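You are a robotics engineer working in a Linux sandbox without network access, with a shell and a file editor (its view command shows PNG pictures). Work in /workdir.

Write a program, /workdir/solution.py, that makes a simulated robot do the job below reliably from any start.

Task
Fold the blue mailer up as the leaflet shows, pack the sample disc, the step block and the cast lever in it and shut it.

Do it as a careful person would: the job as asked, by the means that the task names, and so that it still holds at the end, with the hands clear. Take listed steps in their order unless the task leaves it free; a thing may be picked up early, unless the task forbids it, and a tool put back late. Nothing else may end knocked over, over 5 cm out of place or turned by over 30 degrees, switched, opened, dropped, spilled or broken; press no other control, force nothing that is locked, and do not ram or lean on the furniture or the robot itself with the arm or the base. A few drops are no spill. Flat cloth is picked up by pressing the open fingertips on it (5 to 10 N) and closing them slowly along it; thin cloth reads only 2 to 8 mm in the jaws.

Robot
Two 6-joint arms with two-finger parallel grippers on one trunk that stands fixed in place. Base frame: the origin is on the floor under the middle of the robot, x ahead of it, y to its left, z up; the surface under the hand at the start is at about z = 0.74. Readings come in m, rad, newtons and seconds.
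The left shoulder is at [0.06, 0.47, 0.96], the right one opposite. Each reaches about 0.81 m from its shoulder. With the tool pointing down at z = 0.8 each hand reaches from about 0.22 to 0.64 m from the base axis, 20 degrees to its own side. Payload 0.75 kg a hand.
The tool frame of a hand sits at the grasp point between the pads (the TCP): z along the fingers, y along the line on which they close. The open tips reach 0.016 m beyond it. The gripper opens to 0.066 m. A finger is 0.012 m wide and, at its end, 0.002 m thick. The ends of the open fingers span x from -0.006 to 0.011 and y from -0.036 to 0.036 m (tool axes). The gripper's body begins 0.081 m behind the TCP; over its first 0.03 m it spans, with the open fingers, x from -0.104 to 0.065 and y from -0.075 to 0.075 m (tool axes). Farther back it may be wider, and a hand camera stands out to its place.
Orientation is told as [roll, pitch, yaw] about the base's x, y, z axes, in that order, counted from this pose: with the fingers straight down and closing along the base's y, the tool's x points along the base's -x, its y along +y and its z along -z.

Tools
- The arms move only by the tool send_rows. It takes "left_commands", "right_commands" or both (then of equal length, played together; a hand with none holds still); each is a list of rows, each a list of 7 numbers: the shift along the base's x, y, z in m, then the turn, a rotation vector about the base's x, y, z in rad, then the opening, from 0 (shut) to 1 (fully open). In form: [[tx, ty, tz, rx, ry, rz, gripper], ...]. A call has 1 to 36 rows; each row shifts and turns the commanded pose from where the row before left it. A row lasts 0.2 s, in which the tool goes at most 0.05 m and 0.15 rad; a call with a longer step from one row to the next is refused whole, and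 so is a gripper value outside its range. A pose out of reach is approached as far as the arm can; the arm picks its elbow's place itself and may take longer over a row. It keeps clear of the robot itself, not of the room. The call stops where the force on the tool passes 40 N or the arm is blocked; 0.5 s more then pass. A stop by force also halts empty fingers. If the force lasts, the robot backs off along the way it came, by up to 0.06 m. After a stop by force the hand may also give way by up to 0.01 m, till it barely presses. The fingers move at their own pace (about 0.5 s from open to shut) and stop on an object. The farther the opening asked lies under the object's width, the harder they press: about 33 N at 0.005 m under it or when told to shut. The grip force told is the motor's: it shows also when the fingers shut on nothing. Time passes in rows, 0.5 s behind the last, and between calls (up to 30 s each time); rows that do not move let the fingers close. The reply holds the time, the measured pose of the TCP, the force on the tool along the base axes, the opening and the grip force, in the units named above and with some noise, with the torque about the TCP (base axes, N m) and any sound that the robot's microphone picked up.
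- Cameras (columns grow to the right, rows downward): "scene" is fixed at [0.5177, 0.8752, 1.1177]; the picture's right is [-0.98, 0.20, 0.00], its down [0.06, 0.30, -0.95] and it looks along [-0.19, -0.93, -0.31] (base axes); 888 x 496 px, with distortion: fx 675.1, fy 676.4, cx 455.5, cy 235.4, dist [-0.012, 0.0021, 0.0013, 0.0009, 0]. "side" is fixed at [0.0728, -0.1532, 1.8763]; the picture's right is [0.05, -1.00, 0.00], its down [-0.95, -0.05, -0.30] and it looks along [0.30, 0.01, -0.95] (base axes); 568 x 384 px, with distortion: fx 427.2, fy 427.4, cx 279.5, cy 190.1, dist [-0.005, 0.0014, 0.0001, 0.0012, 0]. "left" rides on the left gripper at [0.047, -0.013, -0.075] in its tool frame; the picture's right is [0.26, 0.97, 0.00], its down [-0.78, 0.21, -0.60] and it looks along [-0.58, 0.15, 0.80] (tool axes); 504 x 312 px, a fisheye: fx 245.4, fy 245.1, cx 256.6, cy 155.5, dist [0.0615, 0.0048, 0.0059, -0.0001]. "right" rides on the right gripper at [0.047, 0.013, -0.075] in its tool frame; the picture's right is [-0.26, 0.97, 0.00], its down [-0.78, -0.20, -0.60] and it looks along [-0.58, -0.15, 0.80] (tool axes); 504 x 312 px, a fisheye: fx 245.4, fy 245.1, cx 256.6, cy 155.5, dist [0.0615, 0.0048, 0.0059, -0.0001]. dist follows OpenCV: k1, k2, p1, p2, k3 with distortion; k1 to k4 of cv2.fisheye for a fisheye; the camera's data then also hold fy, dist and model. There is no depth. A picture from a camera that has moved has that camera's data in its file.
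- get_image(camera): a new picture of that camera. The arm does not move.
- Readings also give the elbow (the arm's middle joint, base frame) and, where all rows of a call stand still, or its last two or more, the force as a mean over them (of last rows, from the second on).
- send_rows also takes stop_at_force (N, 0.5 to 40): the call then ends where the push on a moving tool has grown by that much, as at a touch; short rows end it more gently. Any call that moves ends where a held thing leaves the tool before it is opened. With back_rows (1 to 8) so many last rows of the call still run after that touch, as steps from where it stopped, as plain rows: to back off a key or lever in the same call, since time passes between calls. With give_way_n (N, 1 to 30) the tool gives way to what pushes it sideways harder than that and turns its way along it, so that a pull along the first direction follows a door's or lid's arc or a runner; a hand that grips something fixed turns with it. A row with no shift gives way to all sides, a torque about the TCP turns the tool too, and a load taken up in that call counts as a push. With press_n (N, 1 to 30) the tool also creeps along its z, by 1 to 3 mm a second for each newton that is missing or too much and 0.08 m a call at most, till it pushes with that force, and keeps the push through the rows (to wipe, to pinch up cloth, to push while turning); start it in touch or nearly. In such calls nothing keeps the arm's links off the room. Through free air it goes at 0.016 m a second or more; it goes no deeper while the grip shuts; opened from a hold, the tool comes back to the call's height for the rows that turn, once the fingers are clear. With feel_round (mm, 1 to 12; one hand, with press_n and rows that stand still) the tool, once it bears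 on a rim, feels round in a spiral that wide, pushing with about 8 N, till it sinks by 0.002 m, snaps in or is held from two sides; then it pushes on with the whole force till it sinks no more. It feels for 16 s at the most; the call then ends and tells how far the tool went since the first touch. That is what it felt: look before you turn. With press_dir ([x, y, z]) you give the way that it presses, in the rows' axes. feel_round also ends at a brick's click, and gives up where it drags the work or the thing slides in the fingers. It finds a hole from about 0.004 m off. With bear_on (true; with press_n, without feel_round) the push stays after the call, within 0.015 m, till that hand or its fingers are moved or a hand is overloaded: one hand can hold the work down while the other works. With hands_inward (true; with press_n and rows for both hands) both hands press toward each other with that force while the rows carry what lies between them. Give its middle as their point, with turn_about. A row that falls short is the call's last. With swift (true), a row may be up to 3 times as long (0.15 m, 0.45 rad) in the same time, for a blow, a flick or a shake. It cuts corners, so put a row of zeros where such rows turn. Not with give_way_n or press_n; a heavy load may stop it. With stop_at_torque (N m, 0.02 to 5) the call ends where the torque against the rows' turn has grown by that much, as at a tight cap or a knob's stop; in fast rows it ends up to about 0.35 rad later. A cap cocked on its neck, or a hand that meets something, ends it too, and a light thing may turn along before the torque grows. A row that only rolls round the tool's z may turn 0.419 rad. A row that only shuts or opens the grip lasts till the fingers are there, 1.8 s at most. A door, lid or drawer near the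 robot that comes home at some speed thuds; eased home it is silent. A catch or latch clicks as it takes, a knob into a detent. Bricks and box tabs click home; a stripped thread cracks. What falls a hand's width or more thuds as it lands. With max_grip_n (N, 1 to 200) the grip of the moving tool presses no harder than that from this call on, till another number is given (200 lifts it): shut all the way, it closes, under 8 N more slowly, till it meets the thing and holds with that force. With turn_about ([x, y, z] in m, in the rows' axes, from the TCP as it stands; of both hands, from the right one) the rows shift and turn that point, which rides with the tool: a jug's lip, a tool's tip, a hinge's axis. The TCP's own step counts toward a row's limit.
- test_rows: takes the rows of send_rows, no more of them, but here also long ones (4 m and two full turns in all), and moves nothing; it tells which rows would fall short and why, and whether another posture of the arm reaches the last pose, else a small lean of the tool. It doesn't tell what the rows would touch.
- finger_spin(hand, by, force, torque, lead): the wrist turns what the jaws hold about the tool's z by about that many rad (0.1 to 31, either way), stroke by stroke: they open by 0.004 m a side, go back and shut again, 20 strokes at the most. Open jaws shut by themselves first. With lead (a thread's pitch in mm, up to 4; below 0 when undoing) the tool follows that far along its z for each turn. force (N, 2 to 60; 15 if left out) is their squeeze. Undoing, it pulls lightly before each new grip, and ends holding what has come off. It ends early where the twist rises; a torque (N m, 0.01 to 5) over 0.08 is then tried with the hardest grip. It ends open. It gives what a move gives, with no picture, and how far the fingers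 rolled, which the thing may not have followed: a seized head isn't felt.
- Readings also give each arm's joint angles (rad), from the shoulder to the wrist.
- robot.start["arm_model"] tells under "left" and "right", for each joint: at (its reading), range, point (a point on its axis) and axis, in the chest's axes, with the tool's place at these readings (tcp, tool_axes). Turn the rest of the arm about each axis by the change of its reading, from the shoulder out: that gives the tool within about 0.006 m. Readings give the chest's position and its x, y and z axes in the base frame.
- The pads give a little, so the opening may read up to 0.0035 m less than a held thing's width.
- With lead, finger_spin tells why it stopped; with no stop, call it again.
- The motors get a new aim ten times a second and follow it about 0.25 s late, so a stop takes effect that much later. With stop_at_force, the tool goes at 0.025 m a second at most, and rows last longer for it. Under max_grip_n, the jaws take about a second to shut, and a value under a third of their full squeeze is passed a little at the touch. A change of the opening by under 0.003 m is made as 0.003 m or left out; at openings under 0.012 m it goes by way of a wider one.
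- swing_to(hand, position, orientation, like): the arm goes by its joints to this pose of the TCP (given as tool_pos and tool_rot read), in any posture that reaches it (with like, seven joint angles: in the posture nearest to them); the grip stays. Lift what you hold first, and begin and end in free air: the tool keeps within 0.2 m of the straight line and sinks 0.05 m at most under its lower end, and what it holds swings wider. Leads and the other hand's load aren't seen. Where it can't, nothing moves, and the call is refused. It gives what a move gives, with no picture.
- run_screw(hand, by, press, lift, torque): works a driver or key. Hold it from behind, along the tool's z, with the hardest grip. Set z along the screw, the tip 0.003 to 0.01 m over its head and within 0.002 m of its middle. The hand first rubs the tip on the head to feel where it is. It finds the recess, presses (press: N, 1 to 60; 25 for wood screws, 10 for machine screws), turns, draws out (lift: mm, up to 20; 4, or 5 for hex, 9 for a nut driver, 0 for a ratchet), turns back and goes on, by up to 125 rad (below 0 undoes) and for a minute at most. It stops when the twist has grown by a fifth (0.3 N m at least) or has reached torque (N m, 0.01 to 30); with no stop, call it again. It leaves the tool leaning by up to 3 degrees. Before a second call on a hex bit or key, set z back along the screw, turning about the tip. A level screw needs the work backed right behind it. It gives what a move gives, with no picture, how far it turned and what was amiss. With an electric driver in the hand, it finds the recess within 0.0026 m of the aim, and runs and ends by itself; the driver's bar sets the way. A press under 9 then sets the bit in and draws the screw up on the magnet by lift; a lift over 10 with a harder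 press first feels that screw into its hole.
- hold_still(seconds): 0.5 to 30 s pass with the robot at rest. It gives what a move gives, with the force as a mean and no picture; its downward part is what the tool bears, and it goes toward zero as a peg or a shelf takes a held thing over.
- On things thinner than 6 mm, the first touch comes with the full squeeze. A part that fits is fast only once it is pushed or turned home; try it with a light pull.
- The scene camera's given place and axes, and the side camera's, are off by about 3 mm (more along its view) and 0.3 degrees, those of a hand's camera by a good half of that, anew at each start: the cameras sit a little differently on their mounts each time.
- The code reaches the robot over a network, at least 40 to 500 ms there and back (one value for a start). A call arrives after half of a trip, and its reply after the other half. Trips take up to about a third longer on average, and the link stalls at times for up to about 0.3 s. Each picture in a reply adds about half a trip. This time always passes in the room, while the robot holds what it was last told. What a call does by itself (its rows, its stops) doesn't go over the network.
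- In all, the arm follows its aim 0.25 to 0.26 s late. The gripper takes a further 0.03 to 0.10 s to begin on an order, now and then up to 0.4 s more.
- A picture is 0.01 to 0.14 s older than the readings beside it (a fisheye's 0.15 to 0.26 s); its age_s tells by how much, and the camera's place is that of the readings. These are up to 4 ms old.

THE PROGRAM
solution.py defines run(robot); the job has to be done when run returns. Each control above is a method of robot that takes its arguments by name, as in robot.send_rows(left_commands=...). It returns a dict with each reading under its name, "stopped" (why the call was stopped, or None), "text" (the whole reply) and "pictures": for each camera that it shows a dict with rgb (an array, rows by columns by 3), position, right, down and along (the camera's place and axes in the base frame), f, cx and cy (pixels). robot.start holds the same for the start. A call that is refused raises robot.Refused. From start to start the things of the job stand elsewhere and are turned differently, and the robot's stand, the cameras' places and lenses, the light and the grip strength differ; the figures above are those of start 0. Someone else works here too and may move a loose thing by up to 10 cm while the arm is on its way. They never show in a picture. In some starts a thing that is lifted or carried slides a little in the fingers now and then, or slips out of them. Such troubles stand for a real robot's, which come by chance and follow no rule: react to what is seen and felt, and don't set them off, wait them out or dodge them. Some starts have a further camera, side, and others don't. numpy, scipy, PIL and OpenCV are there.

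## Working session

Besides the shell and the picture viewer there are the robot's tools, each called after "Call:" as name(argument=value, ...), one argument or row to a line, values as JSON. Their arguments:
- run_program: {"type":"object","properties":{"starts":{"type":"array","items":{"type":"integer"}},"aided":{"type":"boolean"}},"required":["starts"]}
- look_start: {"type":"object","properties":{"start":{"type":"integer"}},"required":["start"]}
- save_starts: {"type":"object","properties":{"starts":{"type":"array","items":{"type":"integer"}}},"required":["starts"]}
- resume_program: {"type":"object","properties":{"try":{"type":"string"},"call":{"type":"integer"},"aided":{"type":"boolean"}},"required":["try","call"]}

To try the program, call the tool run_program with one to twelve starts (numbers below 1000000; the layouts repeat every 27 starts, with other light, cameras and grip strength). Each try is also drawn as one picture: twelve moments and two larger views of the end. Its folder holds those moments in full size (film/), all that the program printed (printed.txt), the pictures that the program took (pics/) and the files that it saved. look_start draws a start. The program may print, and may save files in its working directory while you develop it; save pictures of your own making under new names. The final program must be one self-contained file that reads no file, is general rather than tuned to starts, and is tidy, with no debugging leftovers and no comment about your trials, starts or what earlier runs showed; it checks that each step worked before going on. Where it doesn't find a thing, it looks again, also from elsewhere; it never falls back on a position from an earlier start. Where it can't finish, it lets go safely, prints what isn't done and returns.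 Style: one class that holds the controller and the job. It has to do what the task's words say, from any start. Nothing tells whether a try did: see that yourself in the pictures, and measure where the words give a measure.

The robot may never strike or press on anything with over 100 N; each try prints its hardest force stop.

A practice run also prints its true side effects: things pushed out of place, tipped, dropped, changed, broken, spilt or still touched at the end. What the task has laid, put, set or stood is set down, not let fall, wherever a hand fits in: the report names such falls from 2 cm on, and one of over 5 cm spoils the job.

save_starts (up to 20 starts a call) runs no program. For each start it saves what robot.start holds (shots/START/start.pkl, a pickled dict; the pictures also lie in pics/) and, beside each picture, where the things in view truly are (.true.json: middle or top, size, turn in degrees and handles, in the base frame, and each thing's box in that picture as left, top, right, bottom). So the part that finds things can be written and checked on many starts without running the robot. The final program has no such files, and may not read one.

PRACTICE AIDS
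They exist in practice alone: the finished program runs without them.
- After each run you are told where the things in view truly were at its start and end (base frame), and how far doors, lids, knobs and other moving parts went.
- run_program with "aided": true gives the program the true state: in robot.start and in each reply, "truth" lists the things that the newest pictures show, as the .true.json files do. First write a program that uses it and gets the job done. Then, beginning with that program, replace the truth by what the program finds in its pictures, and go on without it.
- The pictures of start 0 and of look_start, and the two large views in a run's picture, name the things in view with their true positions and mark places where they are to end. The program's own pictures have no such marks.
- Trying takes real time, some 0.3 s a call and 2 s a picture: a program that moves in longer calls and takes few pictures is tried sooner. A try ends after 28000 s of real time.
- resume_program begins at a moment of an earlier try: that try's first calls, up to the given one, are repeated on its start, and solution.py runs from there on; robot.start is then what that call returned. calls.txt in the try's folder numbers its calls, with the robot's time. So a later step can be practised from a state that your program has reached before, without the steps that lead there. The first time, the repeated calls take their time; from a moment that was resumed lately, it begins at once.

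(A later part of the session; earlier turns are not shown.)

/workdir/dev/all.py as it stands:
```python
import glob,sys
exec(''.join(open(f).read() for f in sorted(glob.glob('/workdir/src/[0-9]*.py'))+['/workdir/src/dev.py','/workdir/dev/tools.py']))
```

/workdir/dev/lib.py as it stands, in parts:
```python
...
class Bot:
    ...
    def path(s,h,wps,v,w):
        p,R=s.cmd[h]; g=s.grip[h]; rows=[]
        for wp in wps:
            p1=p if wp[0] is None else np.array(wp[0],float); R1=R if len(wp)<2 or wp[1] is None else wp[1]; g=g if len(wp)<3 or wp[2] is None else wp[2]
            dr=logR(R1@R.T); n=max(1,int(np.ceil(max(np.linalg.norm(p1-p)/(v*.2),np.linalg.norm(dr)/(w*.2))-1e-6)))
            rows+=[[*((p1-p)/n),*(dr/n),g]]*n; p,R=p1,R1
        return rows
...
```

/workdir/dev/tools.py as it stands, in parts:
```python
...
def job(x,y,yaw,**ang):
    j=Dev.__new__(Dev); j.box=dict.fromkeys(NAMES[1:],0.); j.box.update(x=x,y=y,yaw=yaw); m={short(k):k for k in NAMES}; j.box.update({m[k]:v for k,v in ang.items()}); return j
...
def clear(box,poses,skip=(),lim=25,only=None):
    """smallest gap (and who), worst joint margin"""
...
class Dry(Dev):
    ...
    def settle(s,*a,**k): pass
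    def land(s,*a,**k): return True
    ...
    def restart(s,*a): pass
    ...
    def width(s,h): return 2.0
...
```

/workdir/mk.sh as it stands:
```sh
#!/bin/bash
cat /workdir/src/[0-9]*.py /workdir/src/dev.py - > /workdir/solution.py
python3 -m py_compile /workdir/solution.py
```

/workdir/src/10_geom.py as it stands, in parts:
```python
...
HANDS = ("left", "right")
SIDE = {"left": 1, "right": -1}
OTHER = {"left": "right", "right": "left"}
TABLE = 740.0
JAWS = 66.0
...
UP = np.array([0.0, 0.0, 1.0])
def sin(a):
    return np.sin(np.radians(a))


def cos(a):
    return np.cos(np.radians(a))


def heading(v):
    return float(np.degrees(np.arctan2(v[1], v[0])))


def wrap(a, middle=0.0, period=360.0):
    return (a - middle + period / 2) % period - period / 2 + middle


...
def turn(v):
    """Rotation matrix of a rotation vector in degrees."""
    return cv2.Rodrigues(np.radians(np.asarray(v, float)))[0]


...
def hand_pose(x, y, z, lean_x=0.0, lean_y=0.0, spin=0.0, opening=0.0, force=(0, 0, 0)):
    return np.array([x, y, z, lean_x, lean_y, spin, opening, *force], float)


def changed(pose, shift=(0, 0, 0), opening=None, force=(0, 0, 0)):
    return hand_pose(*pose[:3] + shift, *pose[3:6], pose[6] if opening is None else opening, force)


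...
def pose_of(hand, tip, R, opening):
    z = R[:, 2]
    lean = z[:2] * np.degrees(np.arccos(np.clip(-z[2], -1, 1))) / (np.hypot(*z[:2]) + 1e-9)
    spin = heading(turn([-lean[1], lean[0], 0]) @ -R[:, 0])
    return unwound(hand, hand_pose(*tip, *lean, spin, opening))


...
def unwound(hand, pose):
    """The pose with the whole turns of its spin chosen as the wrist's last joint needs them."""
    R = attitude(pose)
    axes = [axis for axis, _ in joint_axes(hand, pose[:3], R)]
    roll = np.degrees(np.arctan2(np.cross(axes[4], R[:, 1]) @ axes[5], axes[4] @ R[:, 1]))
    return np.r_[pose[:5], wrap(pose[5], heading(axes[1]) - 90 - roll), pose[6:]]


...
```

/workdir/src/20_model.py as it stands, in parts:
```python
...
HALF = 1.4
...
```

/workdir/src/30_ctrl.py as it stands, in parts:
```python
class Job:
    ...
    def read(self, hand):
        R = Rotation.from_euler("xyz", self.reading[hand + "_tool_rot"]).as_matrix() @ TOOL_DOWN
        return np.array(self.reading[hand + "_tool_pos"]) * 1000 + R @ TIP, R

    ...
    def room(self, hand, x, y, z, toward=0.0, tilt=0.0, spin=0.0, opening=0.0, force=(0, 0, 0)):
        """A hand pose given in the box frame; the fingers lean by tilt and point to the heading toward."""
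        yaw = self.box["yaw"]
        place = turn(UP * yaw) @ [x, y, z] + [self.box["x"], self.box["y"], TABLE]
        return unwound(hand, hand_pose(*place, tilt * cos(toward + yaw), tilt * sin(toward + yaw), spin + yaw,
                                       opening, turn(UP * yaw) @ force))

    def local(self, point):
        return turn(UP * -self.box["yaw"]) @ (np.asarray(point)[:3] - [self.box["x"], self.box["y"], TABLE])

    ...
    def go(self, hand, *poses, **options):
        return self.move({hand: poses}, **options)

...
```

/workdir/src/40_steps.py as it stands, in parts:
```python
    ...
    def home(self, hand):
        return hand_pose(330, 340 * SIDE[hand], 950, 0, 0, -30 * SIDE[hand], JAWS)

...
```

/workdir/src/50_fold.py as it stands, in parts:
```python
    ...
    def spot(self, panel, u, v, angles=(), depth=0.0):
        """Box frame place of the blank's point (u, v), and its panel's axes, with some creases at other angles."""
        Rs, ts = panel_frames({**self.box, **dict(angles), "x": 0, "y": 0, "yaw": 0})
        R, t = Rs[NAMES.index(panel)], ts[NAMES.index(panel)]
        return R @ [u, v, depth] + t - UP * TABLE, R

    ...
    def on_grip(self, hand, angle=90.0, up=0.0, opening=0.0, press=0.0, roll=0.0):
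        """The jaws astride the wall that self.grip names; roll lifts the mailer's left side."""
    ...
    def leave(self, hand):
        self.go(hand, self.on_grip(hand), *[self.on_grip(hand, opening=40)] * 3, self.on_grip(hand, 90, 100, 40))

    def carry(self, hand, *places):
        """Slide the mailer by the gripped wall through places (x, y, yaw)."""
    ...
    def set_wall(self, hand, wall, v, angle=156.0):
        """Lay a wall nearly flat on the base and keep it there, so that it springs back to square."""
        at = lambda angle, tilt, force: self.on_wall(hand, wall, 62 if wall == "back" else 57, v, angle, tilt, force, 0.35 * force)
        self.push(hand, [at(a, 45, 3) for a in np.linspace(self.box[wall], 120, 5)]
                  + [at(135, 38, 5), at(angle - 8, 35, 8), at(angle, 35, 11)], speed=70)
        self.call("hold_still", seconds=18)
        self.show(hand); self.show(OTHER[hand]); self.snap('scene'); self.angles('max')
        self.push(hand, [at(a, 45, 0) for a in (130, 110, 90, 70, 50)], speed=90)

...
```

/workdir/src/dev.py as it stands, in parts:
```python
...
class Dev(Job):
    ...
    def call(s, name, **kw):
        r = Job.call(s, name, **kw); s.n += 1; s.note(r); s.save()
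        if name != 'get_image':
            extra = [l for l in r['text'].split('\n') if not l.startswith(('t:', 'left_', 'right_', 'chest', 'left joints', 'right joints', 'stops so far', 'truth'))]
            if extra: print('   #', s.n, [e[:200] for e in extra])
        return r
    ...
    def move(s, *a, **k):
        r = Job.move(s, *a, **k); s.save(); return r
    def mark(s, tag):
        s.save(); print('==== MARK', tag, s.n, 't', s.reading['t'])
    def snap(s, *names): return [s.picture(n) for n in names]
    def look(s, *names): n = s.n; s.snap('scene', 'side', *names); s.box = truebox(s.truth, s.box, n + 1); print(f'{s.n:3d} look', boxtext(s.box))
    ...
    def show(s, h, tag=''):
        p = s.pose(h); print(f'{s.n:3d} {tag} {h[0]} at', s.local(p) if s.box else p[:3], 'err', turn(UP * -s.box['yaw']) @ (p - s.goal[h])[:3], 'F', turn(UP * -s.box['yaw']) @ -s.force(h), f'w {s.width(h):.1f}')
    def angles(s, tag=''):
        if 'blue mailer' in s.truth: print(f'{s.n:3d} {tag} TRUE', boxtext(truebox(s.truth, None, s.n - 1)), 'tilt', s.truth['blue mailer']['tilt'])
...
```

Call:
resume_program(
  try="060_start20",
  call=344,
  aided=true,
)

```text
start 20: the program ran to its end; ended at 599 s after 14 calls; force stops 0; side effects: labbox left side is still touched; labbox left inner is still touched; picture: runs/065_start20/film.png
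truly, at the start (base frame, m): blue mailer middle [0.325, 0.051, 0.741], turned -93.0 degrees; sample disc middle [0.596, 0.25, 0.748], turned -76.0 degrees; blue mailer inside top [0.329, 0.051, 0.743], turned -93.0 degrees; step block middle [0.46, 0.274, 0.748], turned 102.0 degrees; cast lever middle [0.391, -0.224, 0.748], turned -147.0 degrees; blue mailer left inner wall middle [0.335, 0.259, 0.741], turned to 0.0 degrees (shut 90.0, open 0.0); blue mailer left wall top middle [0.333, 0.221, 0.741], turned to 0.0 degrees (shut 90.0, open 0.0); blue mailer left back ear middle [0.425, 0.168, 0.741], turned to 0.0 degrees (shut 90.0, open 0.0); blue mailer left outer wall middle [0.331, 0.184, 0.741], turned to 0.0 degrees (shut 90.0, open 0.0); blue mailer left lid wing middle [0.521, 0.154, 0.741], turned to 0.0 degrees (shut 90.0, open 0.0); blue mailer right outer wall middle [0.318, -0.082, 0.741], turned to 0.0 degrees (shut 90.0, open 0.0); blue mailer right front ear middle [0.224, -0.067, 0.741], turned to -0.0 degrees (shut 90.0, open 0.0); blue mailer right wall top middle [0.316, -0.12, 0.741], turned to 0.0 degrees (shut 90.0, open 0.0); blue mailer right inner wall middle [0.314, -0.157, 0.741], turned to 0.0 degrees (shut 90.0, open 0.0); blue mailer left front ear middle [0.236, 0.178, 0.741], turned to -0.0 degrees (shut 90.0, open 0.0); blue mailer right back ear middle [0.413, -0.076, 0.741], turned to 0.0 degrees (shut 90.0, open 0.0)
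truly, at the end (base frame, m): blue mailer middle [0.36, -0.005, 0.741], turned -76.0 degrees; sample disc middle [0.563, 0.426, 0.748], turned -76.0 degrees; blue mailer inside top [0.364, -0.005, 0.743], turned -76.0 degrees; step block middle [0.626, 0.34, 0.748], turned 100.0 degrees; cast lever middle [0.367, -0.402, 0.748], turned -148.0 degrees; blue mailer right outer wall middle [0.383, -0.101, 0.776], turned to 89.7 degrees (shut 90.0, open 0.0); blue mailer left wall top middle [0.338, 0.087, 0.811], turned to 82.2 degrees (shut 90.0, open 0.0); blue mailer right inner wall middle [0.382, -0.094, 0.778], turned to 98.8 degrees (shut 90.0, open 0.0); blue mailer left inner wall middle [0.339, 0.084, 0.777], turned to 98.2 degrees (shut 90.0, open 0.0); blue mailer left outer wall middle [0.337, 0.09, 0.776], turned to 90.0 degrees (shut 90.0, open 0.0); blue mailer right front ear middle [0.35, -0.106, 0.775], turned to 89.6 degrees (shut 90.0, open 0.0); blue mailer left front ear middle [0.305, 0.079, 0.775], turned to 89.6 degrees (shut 90.0, open 0.0); blue mailer right back ear middle [0.416, -0.09, 0.775], turned to 89.6 degrees (shut 90.0, open 0.0); blue mailer right wall top middle [0.383, -0.098, 0.811], turned to 80.5 degrees (shut 90.0, open 0.0); blue mailer left back ear middle [0.371, 0.095, 0.775], turned to 89.6 degrees (shut 90.0, open 0.0); blue mailer front wall middle [0.301, -0.02, 0.776], turned to 90.2 degrees (shut 90.0, open 0.0)
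truly, parts that move: blue mailer left inner wall turns from 90 (shut) to 0 (open) degrees: 0 at the start, 0 to 98.9 on the way, 98.2 at the end; blue mailer left wall top turns from 90 (shut) to 0 (open) degrees: 0 at the start, 0 to 82.2 on the way, 82.2 at the end; blue mailer left back ear turns from 90 (shut) to 0 (open) degrees: 0 at the start, 0 to 89.9 on the way, 89.6 at the end; blue mailer left outer wall turns from 90 (shut) to 0 (open) degrees: 0 at the start, 0 to 90.3 on the way, 90 at the end; blue mailer left lid wing turns from 90 (shut) to 0 (open) degrees: 0 at the start, 0 to 1.3 on the way, 1.3 at the end; blue mailer right outer wall turns from 90 (shut) to 0 (open) degrees: 0 at the start, 0 to 90.3 on the way, 89.7 at the end; blue mailer right front ear turns from 90 (shut) to 0 (open) degrees: -0 at the start, -0 to 95.6 on the way, 89.6 at the end; blue mailer right wall top turns from 90 (shut) to 0 (open) degrees: 0 at the start, 0 to 98.6 on the way, 80.5 at the end
resumed; hands differ by [ 0. -0.  0.] [-0.   0.  -0.3]
345 6 r at [-14.2 -95.2   9.8] err [-0.2 -0.2  0. ] F [-2.8 -4.1 -4.5] w 8.8
90.3 68.6 111.4 tab 91.87 2.78
347 12 r at [-14.3 -95.2   9.7] err [-0.3 -0.3 -0.1] F [ -1.9  -4.3 -10.1] w 8.8
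90.3 68.7 111.3 tab 91.86 2.77
349 18 r at [-14.3 -95.2   9.7] err [-0.3 -0.3 -0.1] F [ -4.6  -6.2 -16.8] w 8.8
90.3 69.1 111.0 tab 91.97 2.73
351 24 r at [-14.4 -95.3   9.5] err [-0.4 -0.3 -0.3] F [ -6.1  -5.7 -24.6] w 8.8
90.3 70.8 109.3 tab 91.90 2.54
353 30 r at [-14.5 -95.2   9.1] err [-0.5 -0.2 -0.7] F [ -6.1  -6.4 -27.4] w 8.8
90.3 74.8 105.5 tab 92.00 2.08
   # 355 ['heard: click, click']
355  r at [-17.2 -98.3   6.1] err [-3.2 -3.4 -3.7] F [-0.2 -2.1  1.5] w 13.2
89.7 80.7 99.6 tab 91.86 1.45
357  r at [ -15.5 -101.     6.7] err [-1.5 -6.1 -3. ] F [0.6 0.  0.5] w 30.4
89.7 80.5 98.8 tab 90.64 1.48
```

```bash
cd /workdir; cat > src/60_shut.py <<'EOF'

    # --------------------------------------------------------------------------- shutting

    def on_tuck(self, hand, angles=(), out=0.0, opening=0.0):
        """The jaws astride the tuck flap, slanting in from the hand's own side."""
        s = SIDE[hand]
        point, R = self.spot("tuck", 275, -s * self.P['v'], angles)
        along = R @ [-cos(self.P['slant']), -s * sin(self.P['slant']), 0]
        across = R[:, 2] * s * self.P['flip']
        tool = turn(UP * self.box["yaw"]) @ np.c_[np.cross(across, along), across, along]
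        return pose_of(hand, self.room(hand, *point - out * along)[:3], tool, opening)

    def on_wing(self, hand, angle, force=0.0, shift=(0, 0, 0)):
        s, wing = SIDE[hand], f"{hand} wing"
        point, R = self.spot(wing, 202, 132 * s, {wing: angle}, np.interp(angle, (0, 70), (-12, -4)))
        return self.room(hand, *point + shift, np.interp(angle, (20, 160), (-105, -62)) * s, 65, 180, 0, R @ UP * force)

    def behind_wall(self, out=0.0):
        return self.room("left", 66 + out, self.P['by'], 45, self.P['bh'], self.P['bt'], self.P['bs'], 0)

    def over_tuck(self, lid, tuck, radius=40.0, lift=0.0):
        point, R = self.spot("tuck", 250.4 + radius, self.P['cy'], {"lid": lid, "tuck": tuck}, -1.4 - lift)
        return self.room("right", *point + [JAWS / 2, 0, 0], 90, self.P['ct'], self.P['cs'], JAWS)
EOF
cat > /tmp/a.py <<'EOF'
exec(open('/workdir/dev/all.py').read())
B=dict(front=90,back=89,lid=-15,LO=90,RO=90,LT=82,RT=82,LI=98,RI=98,LBE=90,RBE=90,LFE=90,RFE=90)
def worst(items):
    c=min(i[0] for i in items); m=min(i[1] for i in items); return 'gap %.0f %s joint %.0f %s'%(*c,*m)
for yaw in (0,15,30):
  for slant in (35,50):
    for flip in (1,-1):
        j=job(360,0,yaw,**B); j.P=dict(v=0,slant=slant,flip=flip)
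        out=[]
        for h in HANDS:
            o=OTHER[h]; it=[]
            for a in (0,40,90,130,165):
                b={**j.box,f'{h} wing':a}
                it.append(clear(b,{h:j.on_wing(h,a),o:j.on_tuck(o)},skip=('tuck',f'{h} wing')))
            out.append(h[0]+' wing '+worst(it))
        it=[]
        for lid,t in ((-15,0),(-20,30),(-25,60),(-28,90),(-30,120)):
            b={**j.box,'left wing':95,'right wing':95,'lid':lid,'tuck':t}
            it.append(clear(b,{'right':j.on_tuck('right',{'lid':lid,'tuck':t})},skip=('tuck',)))
        print(yaw,slant,flip,' | '.join(out),'| tuck',worst(it))
EOF
python3 /tmp/a.py
```

```text
0 35 1 l wing gap 9 f-1/lid joint 6 rR | r wing gap 9 f+1/lid joint 6 lR | tuck gap -2 rail/RW joint -1 rp
0 35 -1 l wing gap 9 f-1/lid joint 4 rR | r wing gap 9 f+1/lid joint 4 lR | tuck gap -5 fish/RW joint -0 rp
0 50 1 l wing gap 9 f-1/lid joint 10 lp | r wing gap 9 f+1/lid joint 10 rp | tuck gap -9 rail/RW joint -9 rr1
0 50 -1 l wing gap 9 f-1/lid joint 10 lp | r wing gap 9 f+1/lid joint 10 rp | tuck gap -9 rail/RW joint -10 rr1
15 35 1 l wing gap 9 f-1/lid joint -10 rR | r wing gap 9 f+1/lid joint 5 rr2 | tuck gap -2 rail/RW joint -10 rR
15 35 -1 l wing gap 9 f-1/lid joint -11 rR | r wing gap 9 f+1/lid joint 5 rr2 | tuck gap -5 fish/RW joint -11 rR
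15 50 1 l wing gap 9 f-1/lid joint -3 lr1 | r wing gap 9 f+1/lid joint 5 rr2 | tuck gap -9 rail/RW joint 2 rR
15 50 -1 l wing gap 9 f-1/lid joint -3 lr1 | r wing gap 9 f+1/lid joint 5 rr2 | tuck gap -9 rail/RW joint 0 rR
30 35 1 l wing gap 9 f-1/lid joint -24 rR | r wing gap 9 f+1/lid joint -11 rR | tuck gap -2 rail/RW joint -24 rR
30 35 -1 l wing gap 9 f-1/lid joint -25 rR | r wing gap 9 f+1/lid joint -11 rR | tuck gap -5 fish/RW joint -25 rR
30 50 1 l wing gap 9 f-1/lid joint -15 rR | r wing gap 9 f+1/lid joint -11 rR | tuck gap -9 rail/RW joint -15 rR
30 50 -1 l wing gap 9 f-1/lid joint -16 rR | r wing gap 9 f+1/lid joint -11 rR | tuck gap -9 rail/RW joint -16 rR
```

```bash
cd /workdir; sed -n '/^def run/,$p' runs/016_start20/solution.py | head -60; echo ------; sed -n '/^def run/,$p' runs/018_start20/solution.py | head -70; python3 - <<'EOF'
import json,glob
for f in glob.glob('shots/20/**/*scene*.true.json',recursive=True)[:1]:
    for t in json.load(open(f)) if isinstance(json.load(open(f)),list) else json.load(open(f))['things']:
        if 'mailer' not in t['name'] or 'inside' in t['name']: print(t)
EOF
```

```text
def run(robot):
    j=Dev(robot); j.survey()
    carry(j,'left','sample disc',(560,430)); carry(j,'left','step block',(620,340)); carry(j,'right','cast lever',(370,-400))
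    j.snap('side','scene'); j.cheat(); j.mark('parked')
    drag(j,370,50,90,dict(left=(140,70),right=(-10,-75)))
    j.move({h:[j.home(h)] for h in HANDS}); j.snap('side','scene'); j.mark('dragged')
------
def run(robot):
    j=Dev(robot,('017_start20',95)); j.snap('side'); j.cheat()
    drag(j,370,50,90,dict(left=(100,128),right=(-97,-128)),lean=18)
    j.move({h:[j.home(h)] for h in HANDS}); j.snap('side','scene'); j.cheat(); j.mark('dragged')
    hold(j,'left',35,0,180,35,-90)
    h='right'; H=(-61.5,30)
    pick(j,h,H,180,69.2,-90); j.mark('picked')
    at=lambda r,a:flap(j,h,H,180,r,a,50,-90,0,3)
    j.go(h,at(95,5),at(52,10)); j.show(h); j.angles()
    for top in (90,135,155,165,172,180):
        j.go(h,*[at(52,a) for a in np.arange(20 if top==90 else 80,top,12)],at(52,top),speed=100); j.show(h); j.angles('max')
        j.go(h,*[at(52,a) for a in np.arange(top,75,-15)],at(54,60 if top>100 else 30),speed=100); j.snap('side'); j.angles('rest')
    j.mark('front')
{'name': 'sample disc', 'centre': [0.596, 0.25, 0.748], 'size': [0.05, 0.05, 0.016], 'yaw': -76.0, 'tilt': 0, 'foot_top_z': [0.74, 0.756], 'box': [239, 392, 294, 433]}
{'name': 'blue mailer inside', 'top': [0.329, 0.051, 0.743], 'size': [0.152, 0.096], 'yaw': -93.0}
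{'name': 'step block', 'centre': [0.46, 0.274, 0.748], 'size': [0.082, 0.03, 0.017], 'yaw': 102.0, 'tilt': 0, 'foot_top_z': [0.74, 0.757], 'box': [384, 386, 445, 439]}
{'name': 'cast lever', 'centre': [0.391, -0.224, 0.748], 'size': [0.072, 0.035, 0.017], 'yaw': -147.0, 'tilt': 0, 'foot_top_z': [0.74, 0.757], 'box': [381, 253, 421, 269]}
```

```bash
cd /workdir; grep -n "^def carry" -A22 runs/016_start20/solution.py; grep -n "^def drag" -A32 runs/018_start20/solution.py; python3 - <<'EOF'
import cv2,glob,json,sys
sys.path.insert(0,'.')
import numpy as np
ims=[]
for s in (20,0,5):
    for c in ('scene','side','left','right'):
        for f in glob.glob(f'shots/{s}/**/*{c}.true.json',recursive=True):
            T=json.load(open(f)); T=T if isinstance(T,list) else T['things']; im=cv2.imread(f.replace('.true.json','.png'))
            for t in T:
                if 'mailer' not in t['name'] and 'box' in t and c!='side':
                    l,tp,r,b=t['box']; cx,cy=(l+r)//2,(tp+b)//2
                    ims.append(cv2.resize(cv2.getRectSubPix(im,(100,70),(cx,cy)),None,fx=2.5,fy=2.5,interpolation=cv2.INTER_CUBIC))
ims=ims[:15]
while len(ims)%5: ims.append(ims[0]*0)
cv2.imwrite('v/a.png',np.vstack([np.hstack(ims[i:i+5]) for i in range(0,len(ims),5)]))
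EOF
```

```text
587:def carry(j,h,name,to):
588-    for _ in range(3):
589-        j.snap('side'); c=np.array(j.truth[name]['centre'])*1000
590-        if np.hypot(*(c[:2]-to))<20: return
591-        carry1(j,h,name,to); j.go(h,j.home(h))
592:def carry1(j,h,name,to):
593-    t=j.truth[name]; c=np.array(t['centre'])*1000; sp=wrap(t['yaw'],-30*SIDE[h],180) if name!='sample disc' else -30*SIDE[h]
594-    j.go(h,np.array([c[0],c[1],820,0,0,sp,66]),np.array([c[0],c[1],770,0,0,sp,66])); j.settle(h); j.snap(h)
595-    j.go(h,j.by(h,[0,0,-26]),speed=80); j.go(h,j.by(h,[0,0,0],0),rest=3); j.show(h)
596-    j.go(h,j.by(h,[0,0,12]),np.array([*to,756,0,0,sp,0]),speed=120); j.show(h); j.settle(h)
597-    j.go(h,j.by(h,[0,0,-11]),speed=50)
598-    j.go(h,j.by(h,[0,0,0],66),rest=2); j.go(h,j.by(h,[0,0,70])); print(j.truth[name])
599-def drag(j,x,y,yaw,pts,force=8,lean=10,speed=60):
600-    old=dict(j.box)
601-    def at(t,z):
602-        j.box={**old,'x':old['x']+(x-old['x'])*t,'y':old['y']+(y-old['y'])*t,'yaw':old['yaw']+(yaw-old['yaw'])*t}
603-        return {h:np.array([*j.room(h,*pts[h],0)[:2],z[h],0,-lean*SIDE[h],0,0]) for h in HANDS}
604-    j.move({h:[at(0,dict(left=840,right=840))[h],at(0,dict(left=750,right=750))[h]] for h in HANDS}); j.settle(*HANDS)
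605-    j.press(dict.fromkeys(HANDS,force)); z={h:j.goal[h][2] for h in HANDS}
606-    for h in HANDS: j.show(h)
607-    j.move({h:[at(i/16,z)[h] for i in range(1,17)] for h in HANDS},speed=speed,press_n=force,press_dir=[0,0,-1]); print(boxtext(j.box)); j.angles()
608-    for h in HANDS: j.show(h)
609-    j.move({h:[j.by(h,[0,0,90])] for h in HANDS}); j.snap('side'); j.angles(); j.cheat()
610-    for h in HANDS: j.show(h)
611-def run(robot):
612-    j=Dev(robot); j.survey()
613-    carry(j,'left','sample disc',(560,430)); carry(j,'left','step block',(620,340)); carry(j,'right','cast lever',(370,-400))
614-    j.snap('side','scene'); j.cheat(); j.mark('parked')
599:def drag(j,x,y,yaw,pts,force=8,lean=10,speed=60):
600-    old=dict(j.box)
601-    def at(t,z):
602-        j.box={**old,'x':old['x']+(x-old['x'])*t,'y':old['y']+(y-old['y'])*t,'yaw':old['yaw']+(yaw-old['yaw'])*t}
603-        return {h:np.array([*j.room(h,*pts[h],0)[:2],z[h],lean*.5,-lean*SIDE[h],-60*SIDE[h],0]) for h in HANDS}
604-    j.move({h:[at(0,dict(left=840,right=840))[h],at(0,dict(left=750,right=750))[h]] for h in HANDS}); j.settle(*HANDS)
605-    j.press(dict.fromkeys(HANDS,force)); z={h:j.goal[h][2] for h in HANDS}
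606-    for h in HANDS: j.show(h)
607-    j.move({h:[at(i/16,z)[h] for i in range(1,17)] for h in HANDS},speed=speed,press_n=force,press_dir=[0,0,-1]); print(boxtext(j.box)); j.angles()
608-    for h in HANDS: j.show(h)
609-    j.move({h:[j.by(h,[0,0,90])] for h in HANDS}); j.snap('side'); j.angles(); j.cheat()
610-    for h in HANDS: j.show(h)
611-def flap(j,h,hinge,out,r,a,tilt,spin,opening=0.,up=0.):
612-    """fingertip at radius r, angle a about a hinge lying on the table; out = heading of the flat flap"""
613-    d=r*cos(a)+up*sin(a); z=HALF+r*sin(a)-up*cos(a)
614-    if opening: d-=(opening/2+1)*cos(tilt); z+=(opening/2+1)*sin(tilt)
615-    return j.room(h,hinge[0]+d*cos(out),hinge[1]+d*sin(out),z,out+180,tilt,spin,opening)
616-def hold(j,h,x,y,toward,tilt,spin,force=12,opening=0):
617-    p=j.room(h,x,y,12,toward,tilt,spin,opening); j.go(h,p+[0,0,90,0,0,0,0],p); j.settle(h); j.go(h,j.by(h,[0,0,-9]),speed=50); j.press({h:force}); j.show(h,'hold')
618-def pick(j,h,hinge,out,r,spin,over=7,top=50,verbose=True):
619-    at=lambda r,a,up=0:flap(j,h,hinge,out,r,a,55,spin,66,up)
620-    p=at(r+9,0,-7); j.go(h,p+[0,0,60,0,0,0,0],p); j.settle(h); j.go(h,j.by(h,[0,0,-7]),speed=50); j.press({h:4}); j.show(h,'table'); j.snap(h); j.cheat()
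621-    z=j.goal[h][2]; p=at(r-over,0); p[2]=z; j.go(h,p,speed=40); j.show(h,'butt'); j.angles()
622-    for seg in ((5,10),(15,20,25),(30,40,top)):
623-        j.go(h,*[at(r-over,a) for a in seg],speed=50); j.show(h,'lift'); j.angles()
624-    j.go(h,at(r+20,top-5),at(r+25,10)); j.snap(h); j.angles('rest'); j.cheat()
625-def run(robot):
626-    j=Dev(robot,('017_start20',95)); j.snap('side'); j.cheat()
627-    drag(j,370,50,90,dict(left=(100,128),right=(-97,-128)),lean=18)
628-    j.move({h:[j.home(h)] for h in HANDS}); j.snap('side','scene'); j.cheat(); j.mark('dragged')
629-    hold(j,'left',35,0,180,35,-90)
630-    h='right'; H=(-61.5,30)
631-    pick(j,h,H,180,69.2,-90); j.mark('picked')
```

View /workdir/v/a.png

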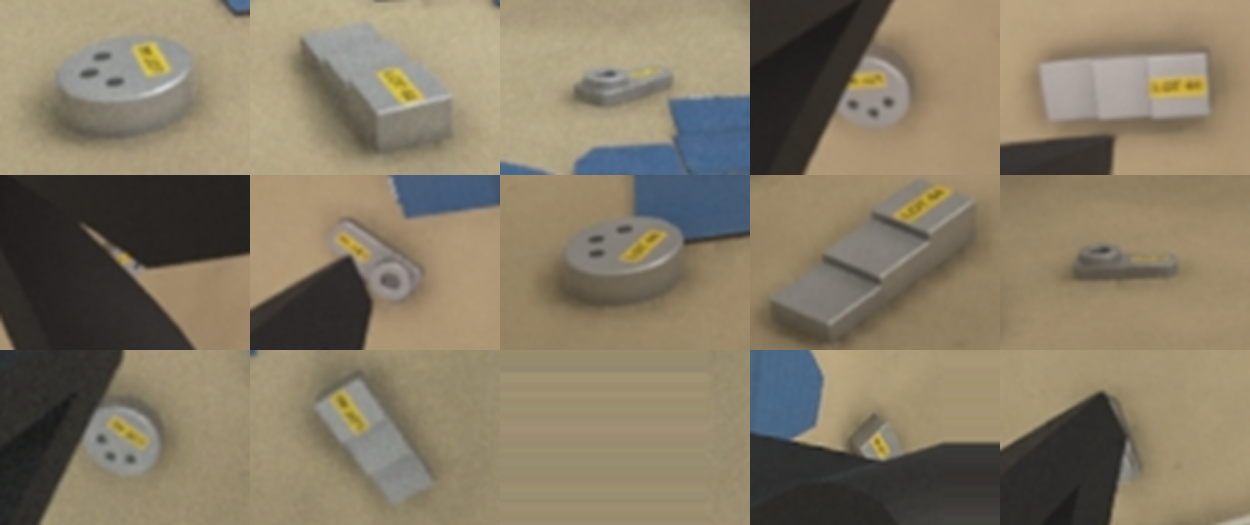

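```bash
cd /workdir; cat > /tmp/a.py <<'EOF'
exec(open('/workdir/dev/all.py').read())
import itertools
B=dict(front=90,back=89,lid=-15,LO=90,RO=90,LT=82,RT=82,LI=98,RI=98,LBE=90,RBE=90,LFE=90,RFE=90,LW=95,RW=95)
def worst(items):
    c=min(i[0] for i in items); m=min(i[1] for i in items); return c,m
for (x,y),yaw in itertools.product(((340,0),(380,0),(380,-60)),(0,20,45,70,90)):
    res=[]
    for slant,flip,v,back in itertools.product((0,20,35,55),(1,-1),(10,45),(-30,)):
        j=job(x,y,yaw,**B); j.P=dict(v=v,slant=slant,flip=flip); it=[]
        for lid,t in ((-15,0),(-20,30),(-25,60),(back,90),(back,115)):
            b={**j.box,'lid':lid,'tuck':t}
            it.append(clear(b,{'right':j.on_tuck('right',{'lid':lid,'tuck':t})},skip=('tuck',)))
        c,m=worst(it); res.append((min(c[0],m[0]),slant,flip,v,'gap %.0f %s joint %.0f %s'%(*c,*m)))
    res.sort(reverse=True); print(x,y,yaw,[r[1:] for r in res[:2]])
EOF
time python3 /tmp/a.py
```

```text
340 0 0 [(35, -1, 45, 'gap 3 fish/tuck joint -0 rR'), (35, 1, 10, 'gap 7 rail/RW joint -2 rp')]
340 0 20 [(55, -1, 45, 'gap -1 fish/RW joint -2 rR'), (35, 1, 10, 'gap 7 rail/RW joint -11 rR')]
340 0 45 [(55, 1, 45, 'gap -18 d405/RW joint -23 rR'), (55, 1, 10, 'gap -16 rail/RW joint -23 rR')]
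340 0 70 [(55, 1, 45, 'gap -18 d405/RW joint -38 rR'), (55, -1, 45, 'gap -1 fish/RW joint -39 rR')]
340 0 90 [(0, -1, 45, 'gap 9 f+1/LW joint -32 rR'), (0, 1, 45, 'gap 16 f-1/LW joint -33 rR')]
380 0 0 [(55, -1, 45, 'gap -1 fish/RW joint -1 rr1'), (35, 1, 10, 'gap 7 rail/RW joint -5 rp')]
380 0 20 [(55, -1, 10, 'gap -12 fish/RW joint -9 rR'), (55, -1, 45, 'gap -1 fish/RW joint -12 rR')]
380 0 45 [(55, 1, 45, 'gap -18 d405/RW joint -32 rR'), (55, 1, 10, 'gap -16 rail/RW joint -33 rR')]
380 0 70 [(0, -1, 45, 'gap 9 f+1/LW joint -46 rR'), (0, 1, 45, 'gap 16 f-1/LW joint -47 rR')]
380 0 90 [(0, -1, 45, 'gap 9 f+1/LW joint -36 rR'), (0, 1, 45, 'gap 16 f-1/LW joint -37 rR')]
380 -60 0 [(55, -1, 45, 'gap -1 fish/RW joint 5 rr1'), (35, 1, 10, 'gap 7 rail/RW joint -3 rp')]
380 -60 20 [(55, -1, 45, 'gap -1 fish/RW joint -0 rR'), (35, 1, 10, 'gap 7 rail/RW joint -9 rR')]
380 -60 45 [(55, 1, 45, 'gap -18 d405/RW joint -19 rR'), (55, -1, 45, 'gap -1 fish/RW joint -20 rR')]
380 -60 70 [(0, -1, 45, 'gap 9 f+1/LW joint -30 rR'), (0, 1, 45, 'gap 16 f-1/LW joint -30 rR')]
380 -60 90 [(0, -1, 45, 'gap 9 f+1/LW joint -19 rR'), (0, 1, 45, 'gap 16 f-1/LW joint -20 rR')]
real	0m6.086s
user	0m6.212s
sys	0m0.061s
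```

```bash
cd /workdir; sed -i 's/((340,0),(380,0),(380,-60)),(0,20,45,70,90)/((330,-60),(380,-60),(330,-140),(380,-140)),(0,30,60,90)/; s/((-15,0),(-20,30),(-25,60),(back,90)/((0,0),(-5,30),(-15,60),(-25,90)/' /tmp/a.py; python3 /tmp/a.py
```

```text
330 -60 0 [(20, -1, 45, 'gap 18 f+1/lid joint 13 rp'), (20, -1, 10, 'gap 13 fish/RW joint 9 rp')]
330 -60 30 [(35, 1, 10, 'gap 7 rail/RW joint 6 rp'), (0, 1, 10, 'gap 20 f-1/lid joint 4 rR')]
330 -60 60 [(20, 1, 45, 'gap 12 d405/RW joint 3 rR'), (20, -1, 45, 'gap 18 f+1/lid joint 3 rR')]
330 -60 90 [(0, 1, 45, 'gap 16 f-1/LW joint 12 rR'), (0, -1, 45, 'gap 9 f+1/LW joint 12 rp')]
380 -60 0 [(20, -1, 45, 'gap 18 f+1/lid joint 8 rR'), (20, -1, 10, 'gap 13 fish/RW joint 7 rp')]
380 -60 30 [(35, 1, 10, 'gap 7 rail/RW joint 8 rR'), (35, -1, 45, 'gap 3 fish/tuck joint 5 rR')]
380 -60 60 [(0, 1, 10, 'gap 20 f-1/lid joint -6 rR'), (20, -1, 45, 'gap 18 f+1/lid joint -6 rR')]
380 -60 90 [(0, -1, 45, 'gap 9 f+1/LW joint 6 rR'), (0, 1, 45, 'gap 16 f-1/LW joint 4 rR')]
330 -140 0 [(0, -1, 10, 'gap 20 f+1/lid joint 26 rR'), (0, -1, 45, 'gap 9 f+1/LW joint 19 rR')]
330 -140 30 [(0, 1, 45, 'gap 16 f-1/LW joint 9 rp'), (0, -1, 45, 'gap 9 f+1/LW joint 10 rp')]
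330 -140 60 [(20, 1, 10, 'gap 19 f-1/lid joint 20 rp'), (20, -1, 45, 'gap 18 f+1/lid joint 15 rp')]
330 -140 90 [(0, 1, 10, 'gap 20 f-1/lid joint 19 rp'), (20, 1, 10, 'gap 19 f-1/lid joint 16 rR')]
380 -140 0 [(0, -1, 10, 'gap 20 f+1/lid joint 15 rR'), (0, -1, 45, 'gap 9 f+1/LW joint 8 rR')]
380 -140 30 [(35, 1, 10, 'gap 7 rail/RW joint 16 rp'), (0, -1, 45, 'gap 9 f+1/LW joint 7 rp')]
380 -140 60 [(20, -1, 45, 'gap 18 f+1/lid joint 12 rR'), (20, 1, 45, 'gap 12 d405/RW joint 12 rR')]
380 -140 90 [(0, 1, 10, 'gap 20 f-1/lid joint 19 rR'), (0, 1, 45, 'gap 16 f-1/LW joint 21 rp')]
```

```bash
cd /workdir; cat > /tmp/a.py <<'EOF'
exec(open('/workdir/dev/all.py').read())
import itertools
B=dict(front=90,back=89,lid=0,LO=90,RO=90,LT=82,RT=82,LI=98,RI=98,LBE=90,RBE=90,LFE=90,RFE=90)
def worst(items):
    c=min(i[0] for i in items); m=min(i[1] for i in items); return min(c[0],m[0]),'g%.0f %s j%.0f %s'%(*c,*m)
PATH=((0,0),(-5,30),(-15,60),(-25,90),(-30,115))
for x,y,yaw in itertools.product((325,355),(-50,-90),(-15,0,15)):
    out=[]
    for h in HANDS:
        res=[]; o=OTHER[h]
        for slant,flip in itertools.product((30,45),(1,-1)):
            j=job(x,y,yaw,**B); j.P=dict(v=15,slant=slant,flip=flip)
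            res.append((*worst([clear({**j.box,f'{h} wing':a},{h:j.on_wing(h,a),o:j.on_tuck(o)},skip=('tuck','lid',f'{h} wing')) for a in (0,90,165)]),slant,flip))
        out.append(max(res)[1:])
    res=[]
    for slant,flip in itertools.product((0,15,30),(1,-1)):
        j=job(x,y,yaw,LW=95,RW=95,**B); j.P=dict(v=15,slant=slant,flip=flip)
        res.append((*worst([clear({**j.box,'lid':lid,'tuck':t},{'right':j.on_tuck('right',{'lid':lid,'tuck':t})},skip=('tuck','lid')) for lid,t in PATH]),slant,flip))
    out.append(max(res)[1:]); res=[]
    for bh,bt,bs in itertools.product((-110,-125,-140,-155),(50,62,74),(0,180,90,-90)):
        j.P.update(by=25,bh=bh,bt=bt,bs=bs)
        res.append((*worst([clear({**j.box,'lid':lid,'tuck':t},{'left':j.behind_wall()},skip=('back',)) for lid,t in PATH[::4]]),bh,bt,bs))
    out.append(max(res)[1:]); print(x,y,yaw,*out,sep='\n    ')
EOF
time python3 /tmp/a.py
```

```text
325
    -50
    -15
    ('g7 rail/tuck j7 lr2', 45, 1)
    ('g7 rail/tuck j0 rr1', 45, 1)
    ('g24 fish/RW j26 rR', 15, -1)
    ('g-9 f-1/lid j-4 lu', -110, 74, -90)
325
    -50
    0
    ('g7 rail/tuck j6 lr1', 45, 1)
    ('g25  j13 lR', 30, 1)
    ('g24 fish/RW j19 rp', 15, -1)
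    ('g7 rail/LW j-0 lu', -125, 74, -90)
325
    -50
    15
    ('g25  j10 lp', 30, 1)
    ('g25  j17 rr2', 30, 1)
    ('g24 fish/RW j7 rp', 15, -1)
    ('g7 rail/LW j12 lu', -125, 74, -90)
325
    -90
    -15
    ('g7 rail/tuck j2 lr2', 45, 1)
    ('g7 rail/tuck j-8 rr1', 45, 1)
    ('g24 fish/RW j28 rp', 15, -1)
    ('g-12 f+1/lid j-13 lu', -110, 74, 180)
325
    -90
    0
    ('g7 rail/tuck j1 lr1', 45, 1)
    ('g7 rail/tuck j17 lR', 45, 1)
    ('g25  j15 rR', 0, -1)
    ('g-2 f+1/lid j-1 lu', -125, 62, 90)
325
    -90
    15
    ('g7 rail/tuck j7 lp', 45, 1)
    ('g25  j11 lR', 30, 1)
    ('g25  j12 rR', 0, -1)
    ('g7 rail/LW j8 lu', -125, 74, -90)
355
    -50
    -15
    ('g7 rail/tuck j3 lr2', 45, 1)
    ('g7 rail/tuck j-7 rr1', 45, 1)
    ('g24 fish/RW j19 rR', 15, -1)
    ('g-12 f+1/lid j-12 lu', -110, 74, 180)
355
    -50
    0
    ('g7 rail/tuck j5 lp', 45, 1)
    ('g7 rail/tuck j16 rp', 45, 1)
    ('g24 fish/RW j13 rR', 15, -1)
    ('g-2 f+1/lid j-1 lu', -125, 62, 90)
355
    -50
    15
    ('g7 rail/tuck j7 lp', 45, 1)
    ('g25  j13 rr2', 30, 1)
    ('g24 fish/RW j6 rp', 15, -1)
    ('g7 rail/LW j8 lu', -125, 74, -90)
355
    -90
    -15
    ('g7 rail/tuck j-3 lr2', 45, 1)
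    ('g7 rail/tuck j-5 rr1', 45, 1)
    ('g24 fish/RW j26 rp', 15, -1)
    ('g-16 f+1/lid j-16 lu', -110, 62, 90)
355
    -90
    0
    ('g7 rail/tuck j1 lp', 45, 1)
    ('g7 rail/tuck j11 lR', 45, 1)
    ('g24 fish/RW j13 rp', 15, -1)
    ('g-9 f-1/lid j1 lu', -110, 74, -90)
355
    -90
    15
    ('g7 rail/tuck j4 lp', 45, 1)
    ('g7 rail/tuck j16 rr2', 45, 1)
    ('g25  j8 rR', 0, 1)
    ('g7 rail/LW j4 lu', -125, 74, -90)
real	0m12.757s
user	0m12.730s
sys	0m0.151s
```

```bash
cd /workdir; cat > /tmp/a.py <<'EOF'
exec(open('/workdir/dev/all.py').read())
import itertools
B=dict(front=90,back=89,lid=0,LO=90,RO=90,LT=82,RT=82,LI=98,RI=98,LBE=90,RBE=90,LFE=90,RFE=90,LW=95,RW=95)
def worst(items):
    c=min(i[0] for i in items); m=min(i[1] for i in items); return min(c[0],m[0]),'g%.0f %s j%.0f %s'%(*c,*m)
PATH=((0,0),(-5,30),(-15,60),(-22,90),(-25,115))
for x,y,yaw in ((330,-40,5),(345,-50,10),(330,-50,15),(345,-20,10)):
    res=[]; j=job(x,y,yaw,**B); j.P={}
    for by,bh,bt,bs in itertools.product((45,60),(-112,-122,-132),(55,65,75),(0,180,90,-90)):
        j.P.update(by=by,bh=bh,bt=bt,bs=bs)
        res.append((*worst([clear({**j.box,'lid':lid,'tuck':t},{'left':j.behind_wall()},skip=('back',)) for lid,t in PATH[::4]]),by,bh,bt,bs))
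    res.sort(reverse=True); print(x,y,yaw,*[r[1:] for r in res[:4]],sep='\n    ')
    j.P.update(zip(('by','bh','bt','bs'),res[0][2:])); res=[]
    for cy,ct,cs in itertools.product((35,),(0,15,30),(90,-90)):
        j.P.update(cy=cy,ct=ct,cs=cs)
        res.append((*worst([clear({**j.box,'lid':lid,'tuck':t},{'left':j.behind_wall(),'right':j.over_tuck(lid,t)},skip=('tuck','lid'),only='right') for lid,t in ((-20,65),(0,90),(25,112),(50,118))]),cy,ct,cs))
    res.sort(reverse=True); print(*[r[1:] for r in res[:3]],sep='\n    ')
EOF
time python3 /tmp/a.py
```

```text
330
    -40
    5
    ('g7 f-1/LBE j9 lu', 60, -132, 65, -90)
    ('g7 d405/table j8 lu', 60, -132, 65, 0)
    ('g9 f-1/lid j7 lu', 45, -132, 65, -90)
    ('g7 d405/table j6 lu', 45, -132, 65, 0)
('g11 d405/lid j15 rR', 35, 30, -90)
    ('g9 fish/lid j13 rR', 35, 30, 90)
    ('g25  j2 rR', 35, 15, -90)
345
    -50
    10
    ('g9 f-1/lid j8 lu', 45, -132, 65, -90)
    ('g7 f-1/LBE j10 lu', 60, -132, 65, -90)
    ('g7 d405/table j7 lu', 45, -132, 65, 0)
    ('g7 d405/table j9 lu', 60, -132, 65, 0)
('g11 d405/lid j10 rR', 35, 30, -90)
    ('g9 fish/lid j9 rR', 35, 30, 90)
    ('g25  j-1 rR', 35, 15, -90)
330
    -50
    15
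    ('g9 f-1/lid j14 lu', 45, -132, 65, -90)
    ('g8 rail/table j9 lu', 45, -132, 75, -90)
    ('g8 f-1/LBE j11 lu', 60, -132, 75, -90)
    ('g7 f-1/LBE j16 lu', 60, -132, 65, -90)
('g11 d405/lid j10 rR', 35, 30, -90)
    ('g9 fish/lid j9 rR', 35, 30, 90)
    ('g25  j-0 rR', 35, 15, -90)
345
    -20
    10
    ('g9 f-1/lid j11 lu', 45, -132, 65, -90)
    ('g8 f-1/LBE j8 lu', 60, -132, 75, -90)
    ('g7 f-1/LBE j13 lu', 60, -132, 65, -90)
    ('g7 d405/table j12 lu', 60, -132, 65, 0)
('g11 d405/lid j4 rR', 35, 30, -90)
    ('g9 fish/lid j2 rR', 35, 30, 90)
    ('g25  j-8 rR', 35, 15, -90)
real	0m3.255s
user	0m3.388s
sys	0m0.059s
```

```bash
cd /workdir; cat > src/60_shut.py <<'EOF'

    # --------------------------------------------------------------------------- shutting

    def on_tuck(self, hand, lid, tuck, slant, flip, out=0.0, opening=0.0):
        """The jaws astride the tuck flap, slanting in from the hand's own side."""
        s = SIDE[hand]
        point, R = self.spot("tuck", 275, -15 * s, {"lid": lid, "tuck": tuck})
        along, across = R @ [-cos(slant), -s * sin(slant), 0], R[:, 2] * s * flip
        tool = turn(UP * self.box["yaw"]) @ np.c_[np.cross(across, along), across, along]
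        return pose_of(hand, self.room(hand, *point - out * along)[:3], tool, opening)

    def take_tuck(self, hand, slant, flip):
        """Grip the tuck flap and stand the lid upright by it."""
        lid = self.box["lid"]
        at = lambda lid, out, opening: self.on_tuck(hand, lid, -lid, slant, flip, out, opening)
        self.go(hand, changed(at(lid / 2, 70, JAWS), (0, 60 * SIDE[hand], 0)), at(lid / 2, 52, JAWS), at(lid * 0.7, 0, JAWS))
        self.go(hand, at(-3, 0, JAWS))
        self.settle(hand)
        self.go(hand, at(-3, 0, 0), rest=2)
        self.box["lid"] = -3.0
        self.show(hand, 'tuck held')

    def fold_wing(self, hand, most=160.0):
        """Swing a wing well past square while the other hand holds the lid."""
        s, holder, wing = SIDE[hand], OTHER[hand], f"{hand} wing"

        def at(angle, force=0.0, shift=(0, 0, 0)):
            point, R = self.spot(wing, 202, 132 * s, {wing: angle}, np.interp(angle, (0, 70), (-12, -4)))
            return self.room(hand, *point + shift, np.interp(angle, (20, 160), (-105, -62)) * s, 65, 180, 0, R @ UP * force)

        self.take_tuck(holder, 30, 1)
        self.look()
        start = min(self.box[wing], 0) - 8
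        self.go(hand, at(start, 0, (25, 90 * s, 30)), at(start, 0, (20, 5 * s, 0)))
        self.settle(hand)
        self.go(hand, *[at(angle, 2) for angle in np.linspace(start + 10, most, 9)], speed=100)
        self.call("hold_still", seconds=8)
        self.show(hand, wing); self.show(holder); self.snap('scene'); self.angles('max')
        self.go(hand, *[at(angle) for angle in (120, 90, 65)], at(65, 0, (0, 50 * s, 20)), at(65, 0, (0, 110 * s, 40)))
        self.go(holder, *[self.on_tuck(holder, -3, 3, 30, 1, out, 50) for out in (0, 0, 55)])
        self.move({hand: [self.home(hand)], holder: [self.by(holder, (0, 120 * SIDE[holder], 0)), self.home(holder)]})

    def behind_wall(self, out=0.0, aside=0.0):
        return self.room("left", 64 + out, 48 + aside, 45, -132, 65, -90, 0)

    def fold_tuck(self):
        """Crease the tuck flap while the left hand backs the box."""
        self.go("left", self.behind_wall(45, 140), self.behind_wall(20, 20))
        self.settle("left")
        self.go("left", self.behind_wall(), speed=60)
        self.look()
        self.take_tuck("right", 15, -1)
        at = lambda tuck, out=0.0, opening=0.0: self.on_tuck("right", -3 - 22 * tuck / 115, tuck, 15, -1, out, opening)
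        self.go("right", *[at(tuck) for tuck in np.linspace(15, 115, 8)], speed=100)
        self.call("hold_still", seconds=3)
        self.show('right'); self.snap('scene', 'side'); self.angles('max')
        self.go("right", at(90), at(65), at(65, 0, 50), at(65, 0, 50), at(65, 60, 50))

    def over_tuck(self, lid, tuck, radius=40.0, lift=0.0):
        """The open jaws astride the tuck flap's crease, the front fingertip on the flap."""
        point, R = self.spot("tuck", 250.4 + radius, 30, {"lid": lid, "tuck": tuck}, -HALF - lift)
        return self.room("right", *point + [JAWS / 2, 0, 0], 90, np.interp(lid, (0, 60), (28, 12)), -90, JAWS)

    def lower_lid(self):
        lid, tuck = self.box["lid"], self.box["tuck"]
        self.go("right", changed(self.over_tuck(lid, tuck, 42, 25), (0, -50, 20)), self.over_tuck(lid, tuck, 42, 15))
        self.settle("right")
        for a, b in ((lid, tuck), (lid + 8, 92), (15, 110), (35, 118), (52, 118), (62, 116), (68, 110)):
            self.go("right", self.over_tuck(a, b), speed=80)
            self.show('right', (round(a), round(b))); self.snap('scene'); self.angles()
EOF
cat > src/55_pack.py <<'EOF'

    # ---------------------------------------------------------------------------- packing

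    def over_part(self, hand, place, height, opening, aslant=0.0):
        """The jaws across a part at place (x, y, heading of its length)."""
        x, y, axis = place
        lean = turn(UP * axis)[:2, :2] @ [-8.0, aslant]
        return unwound(hand, hand_pose(x, y, TABLE + height, *lean, axis, opening))

    def pick(self, hand, name):
        x, y, axis = self.parts[name]
        arm = heading([x - 60, y - 470 * SIDE[hand]])
        place = (x, y, wrap(axis, arm - 90 * SIDE[hand], 180) if name != "disc" else arm - 120 * SIDE[hand])
        opening = JAWS if name == "disc" else 54.0
        self.go(hand, self.over_part(hand, place, 90, opening), self.over_part(hand, place, 28, opening))
        self.settle(hand)
        self.go(hand, self.over_part(hand, place, 3, opening), speed=80)
        self.go(hand, self.by(hand, 0, 0), rest=3)
        self.show(hand, name)
        self.go(hand, self.by(hand, UP * 22), speed=100)

    def stow(self, hand, name):
        x, y = SLOTS[name]
        place = (*self.room(hand, x, y, 0)[:2], self.box["yaw"] + 180)
        at = lambda height, opening=0.0: self.over_part(hand, place, height, opening, -4 * np.sign(y))
        aside = turn(UP * self.box["yaw"]) @ [-20, 210 * SIDE[hand] - y, 0]
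        self.go(hand, changed(at(30), aside), changed(at(100), aside * 0.8), at(100), speed=150)
        self.settle(hand)
        self.go(hand, at(18), speed=100)
        self.settle(hand)
        self.land(hand)
        self.show(hand, 'set')
        opening = self.width(hand) + 9
        self.go(hand, self.by(hand, 0, opening), rest=2)
        self.go(hand, at(110, opening), changed(at(115, opening), aside))
EOF
sed -i 's/^UP = np.array.*/&\nSLOTS = {"disc": (-16, 0), "block": (6, 48), "lever": (6, -50)}/' src/10_geom.py
cat >> src/dev.py <<'EOF'
PART = {'disc': 'sample disc', 'block': 'step block', 'lever': 'cast lever'}
def trueparts(j):
    j.parts = {k: (*np.array(j.truth[n]['centre'][:2]) * 1000, j.truth[n]['yaw']) for k, n in PART.items() if n in j.truth}
    print('parts', {k: (j.local([*p[:2], 0])[:2].round(0).tolist(), round(wrap(p[2] - j.box['yaw'], 0, 180)), j.truth[PART[k]]['tilt']) for k, p in j.parts.items()})
EOF
./mk.sh <<'EOF'
def run(robot):
    j=Dev(robot,('065_start20',357)); j.grip=('right',-14,(10,0),0)
    j.go('right',j.on_grip('right',90,100,30),j.home('right')); j.restart('right',JAWS)
    j.grip=('left',-14,(10,0),0); j.carry('left',(330,-50,12)); j.leave('left'); j.go('left',j.home('left')); j.restart('left',JAWS)
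    j.look(); trueparts(j); j.mark('at C')
    for h,n in (('left','disc'),('left','block'),('right','lever')):
        j.pick(h,n); j.stow(h,n); j.go(h,j.home(h)); j.restart(h,JAWS); j.look(); trueparts(j)
    j.mark('packed')
    j.fold_wing('right'); j.look(); j.mark('rw')
    j.fold_wing('left'); j.look(); j.mark('lw')
    j.fold_tuck(); j.look(); j.mark('tuck')
    j.lower_lid(); j.mark('low')
EOF
```

```text
(no output)
```

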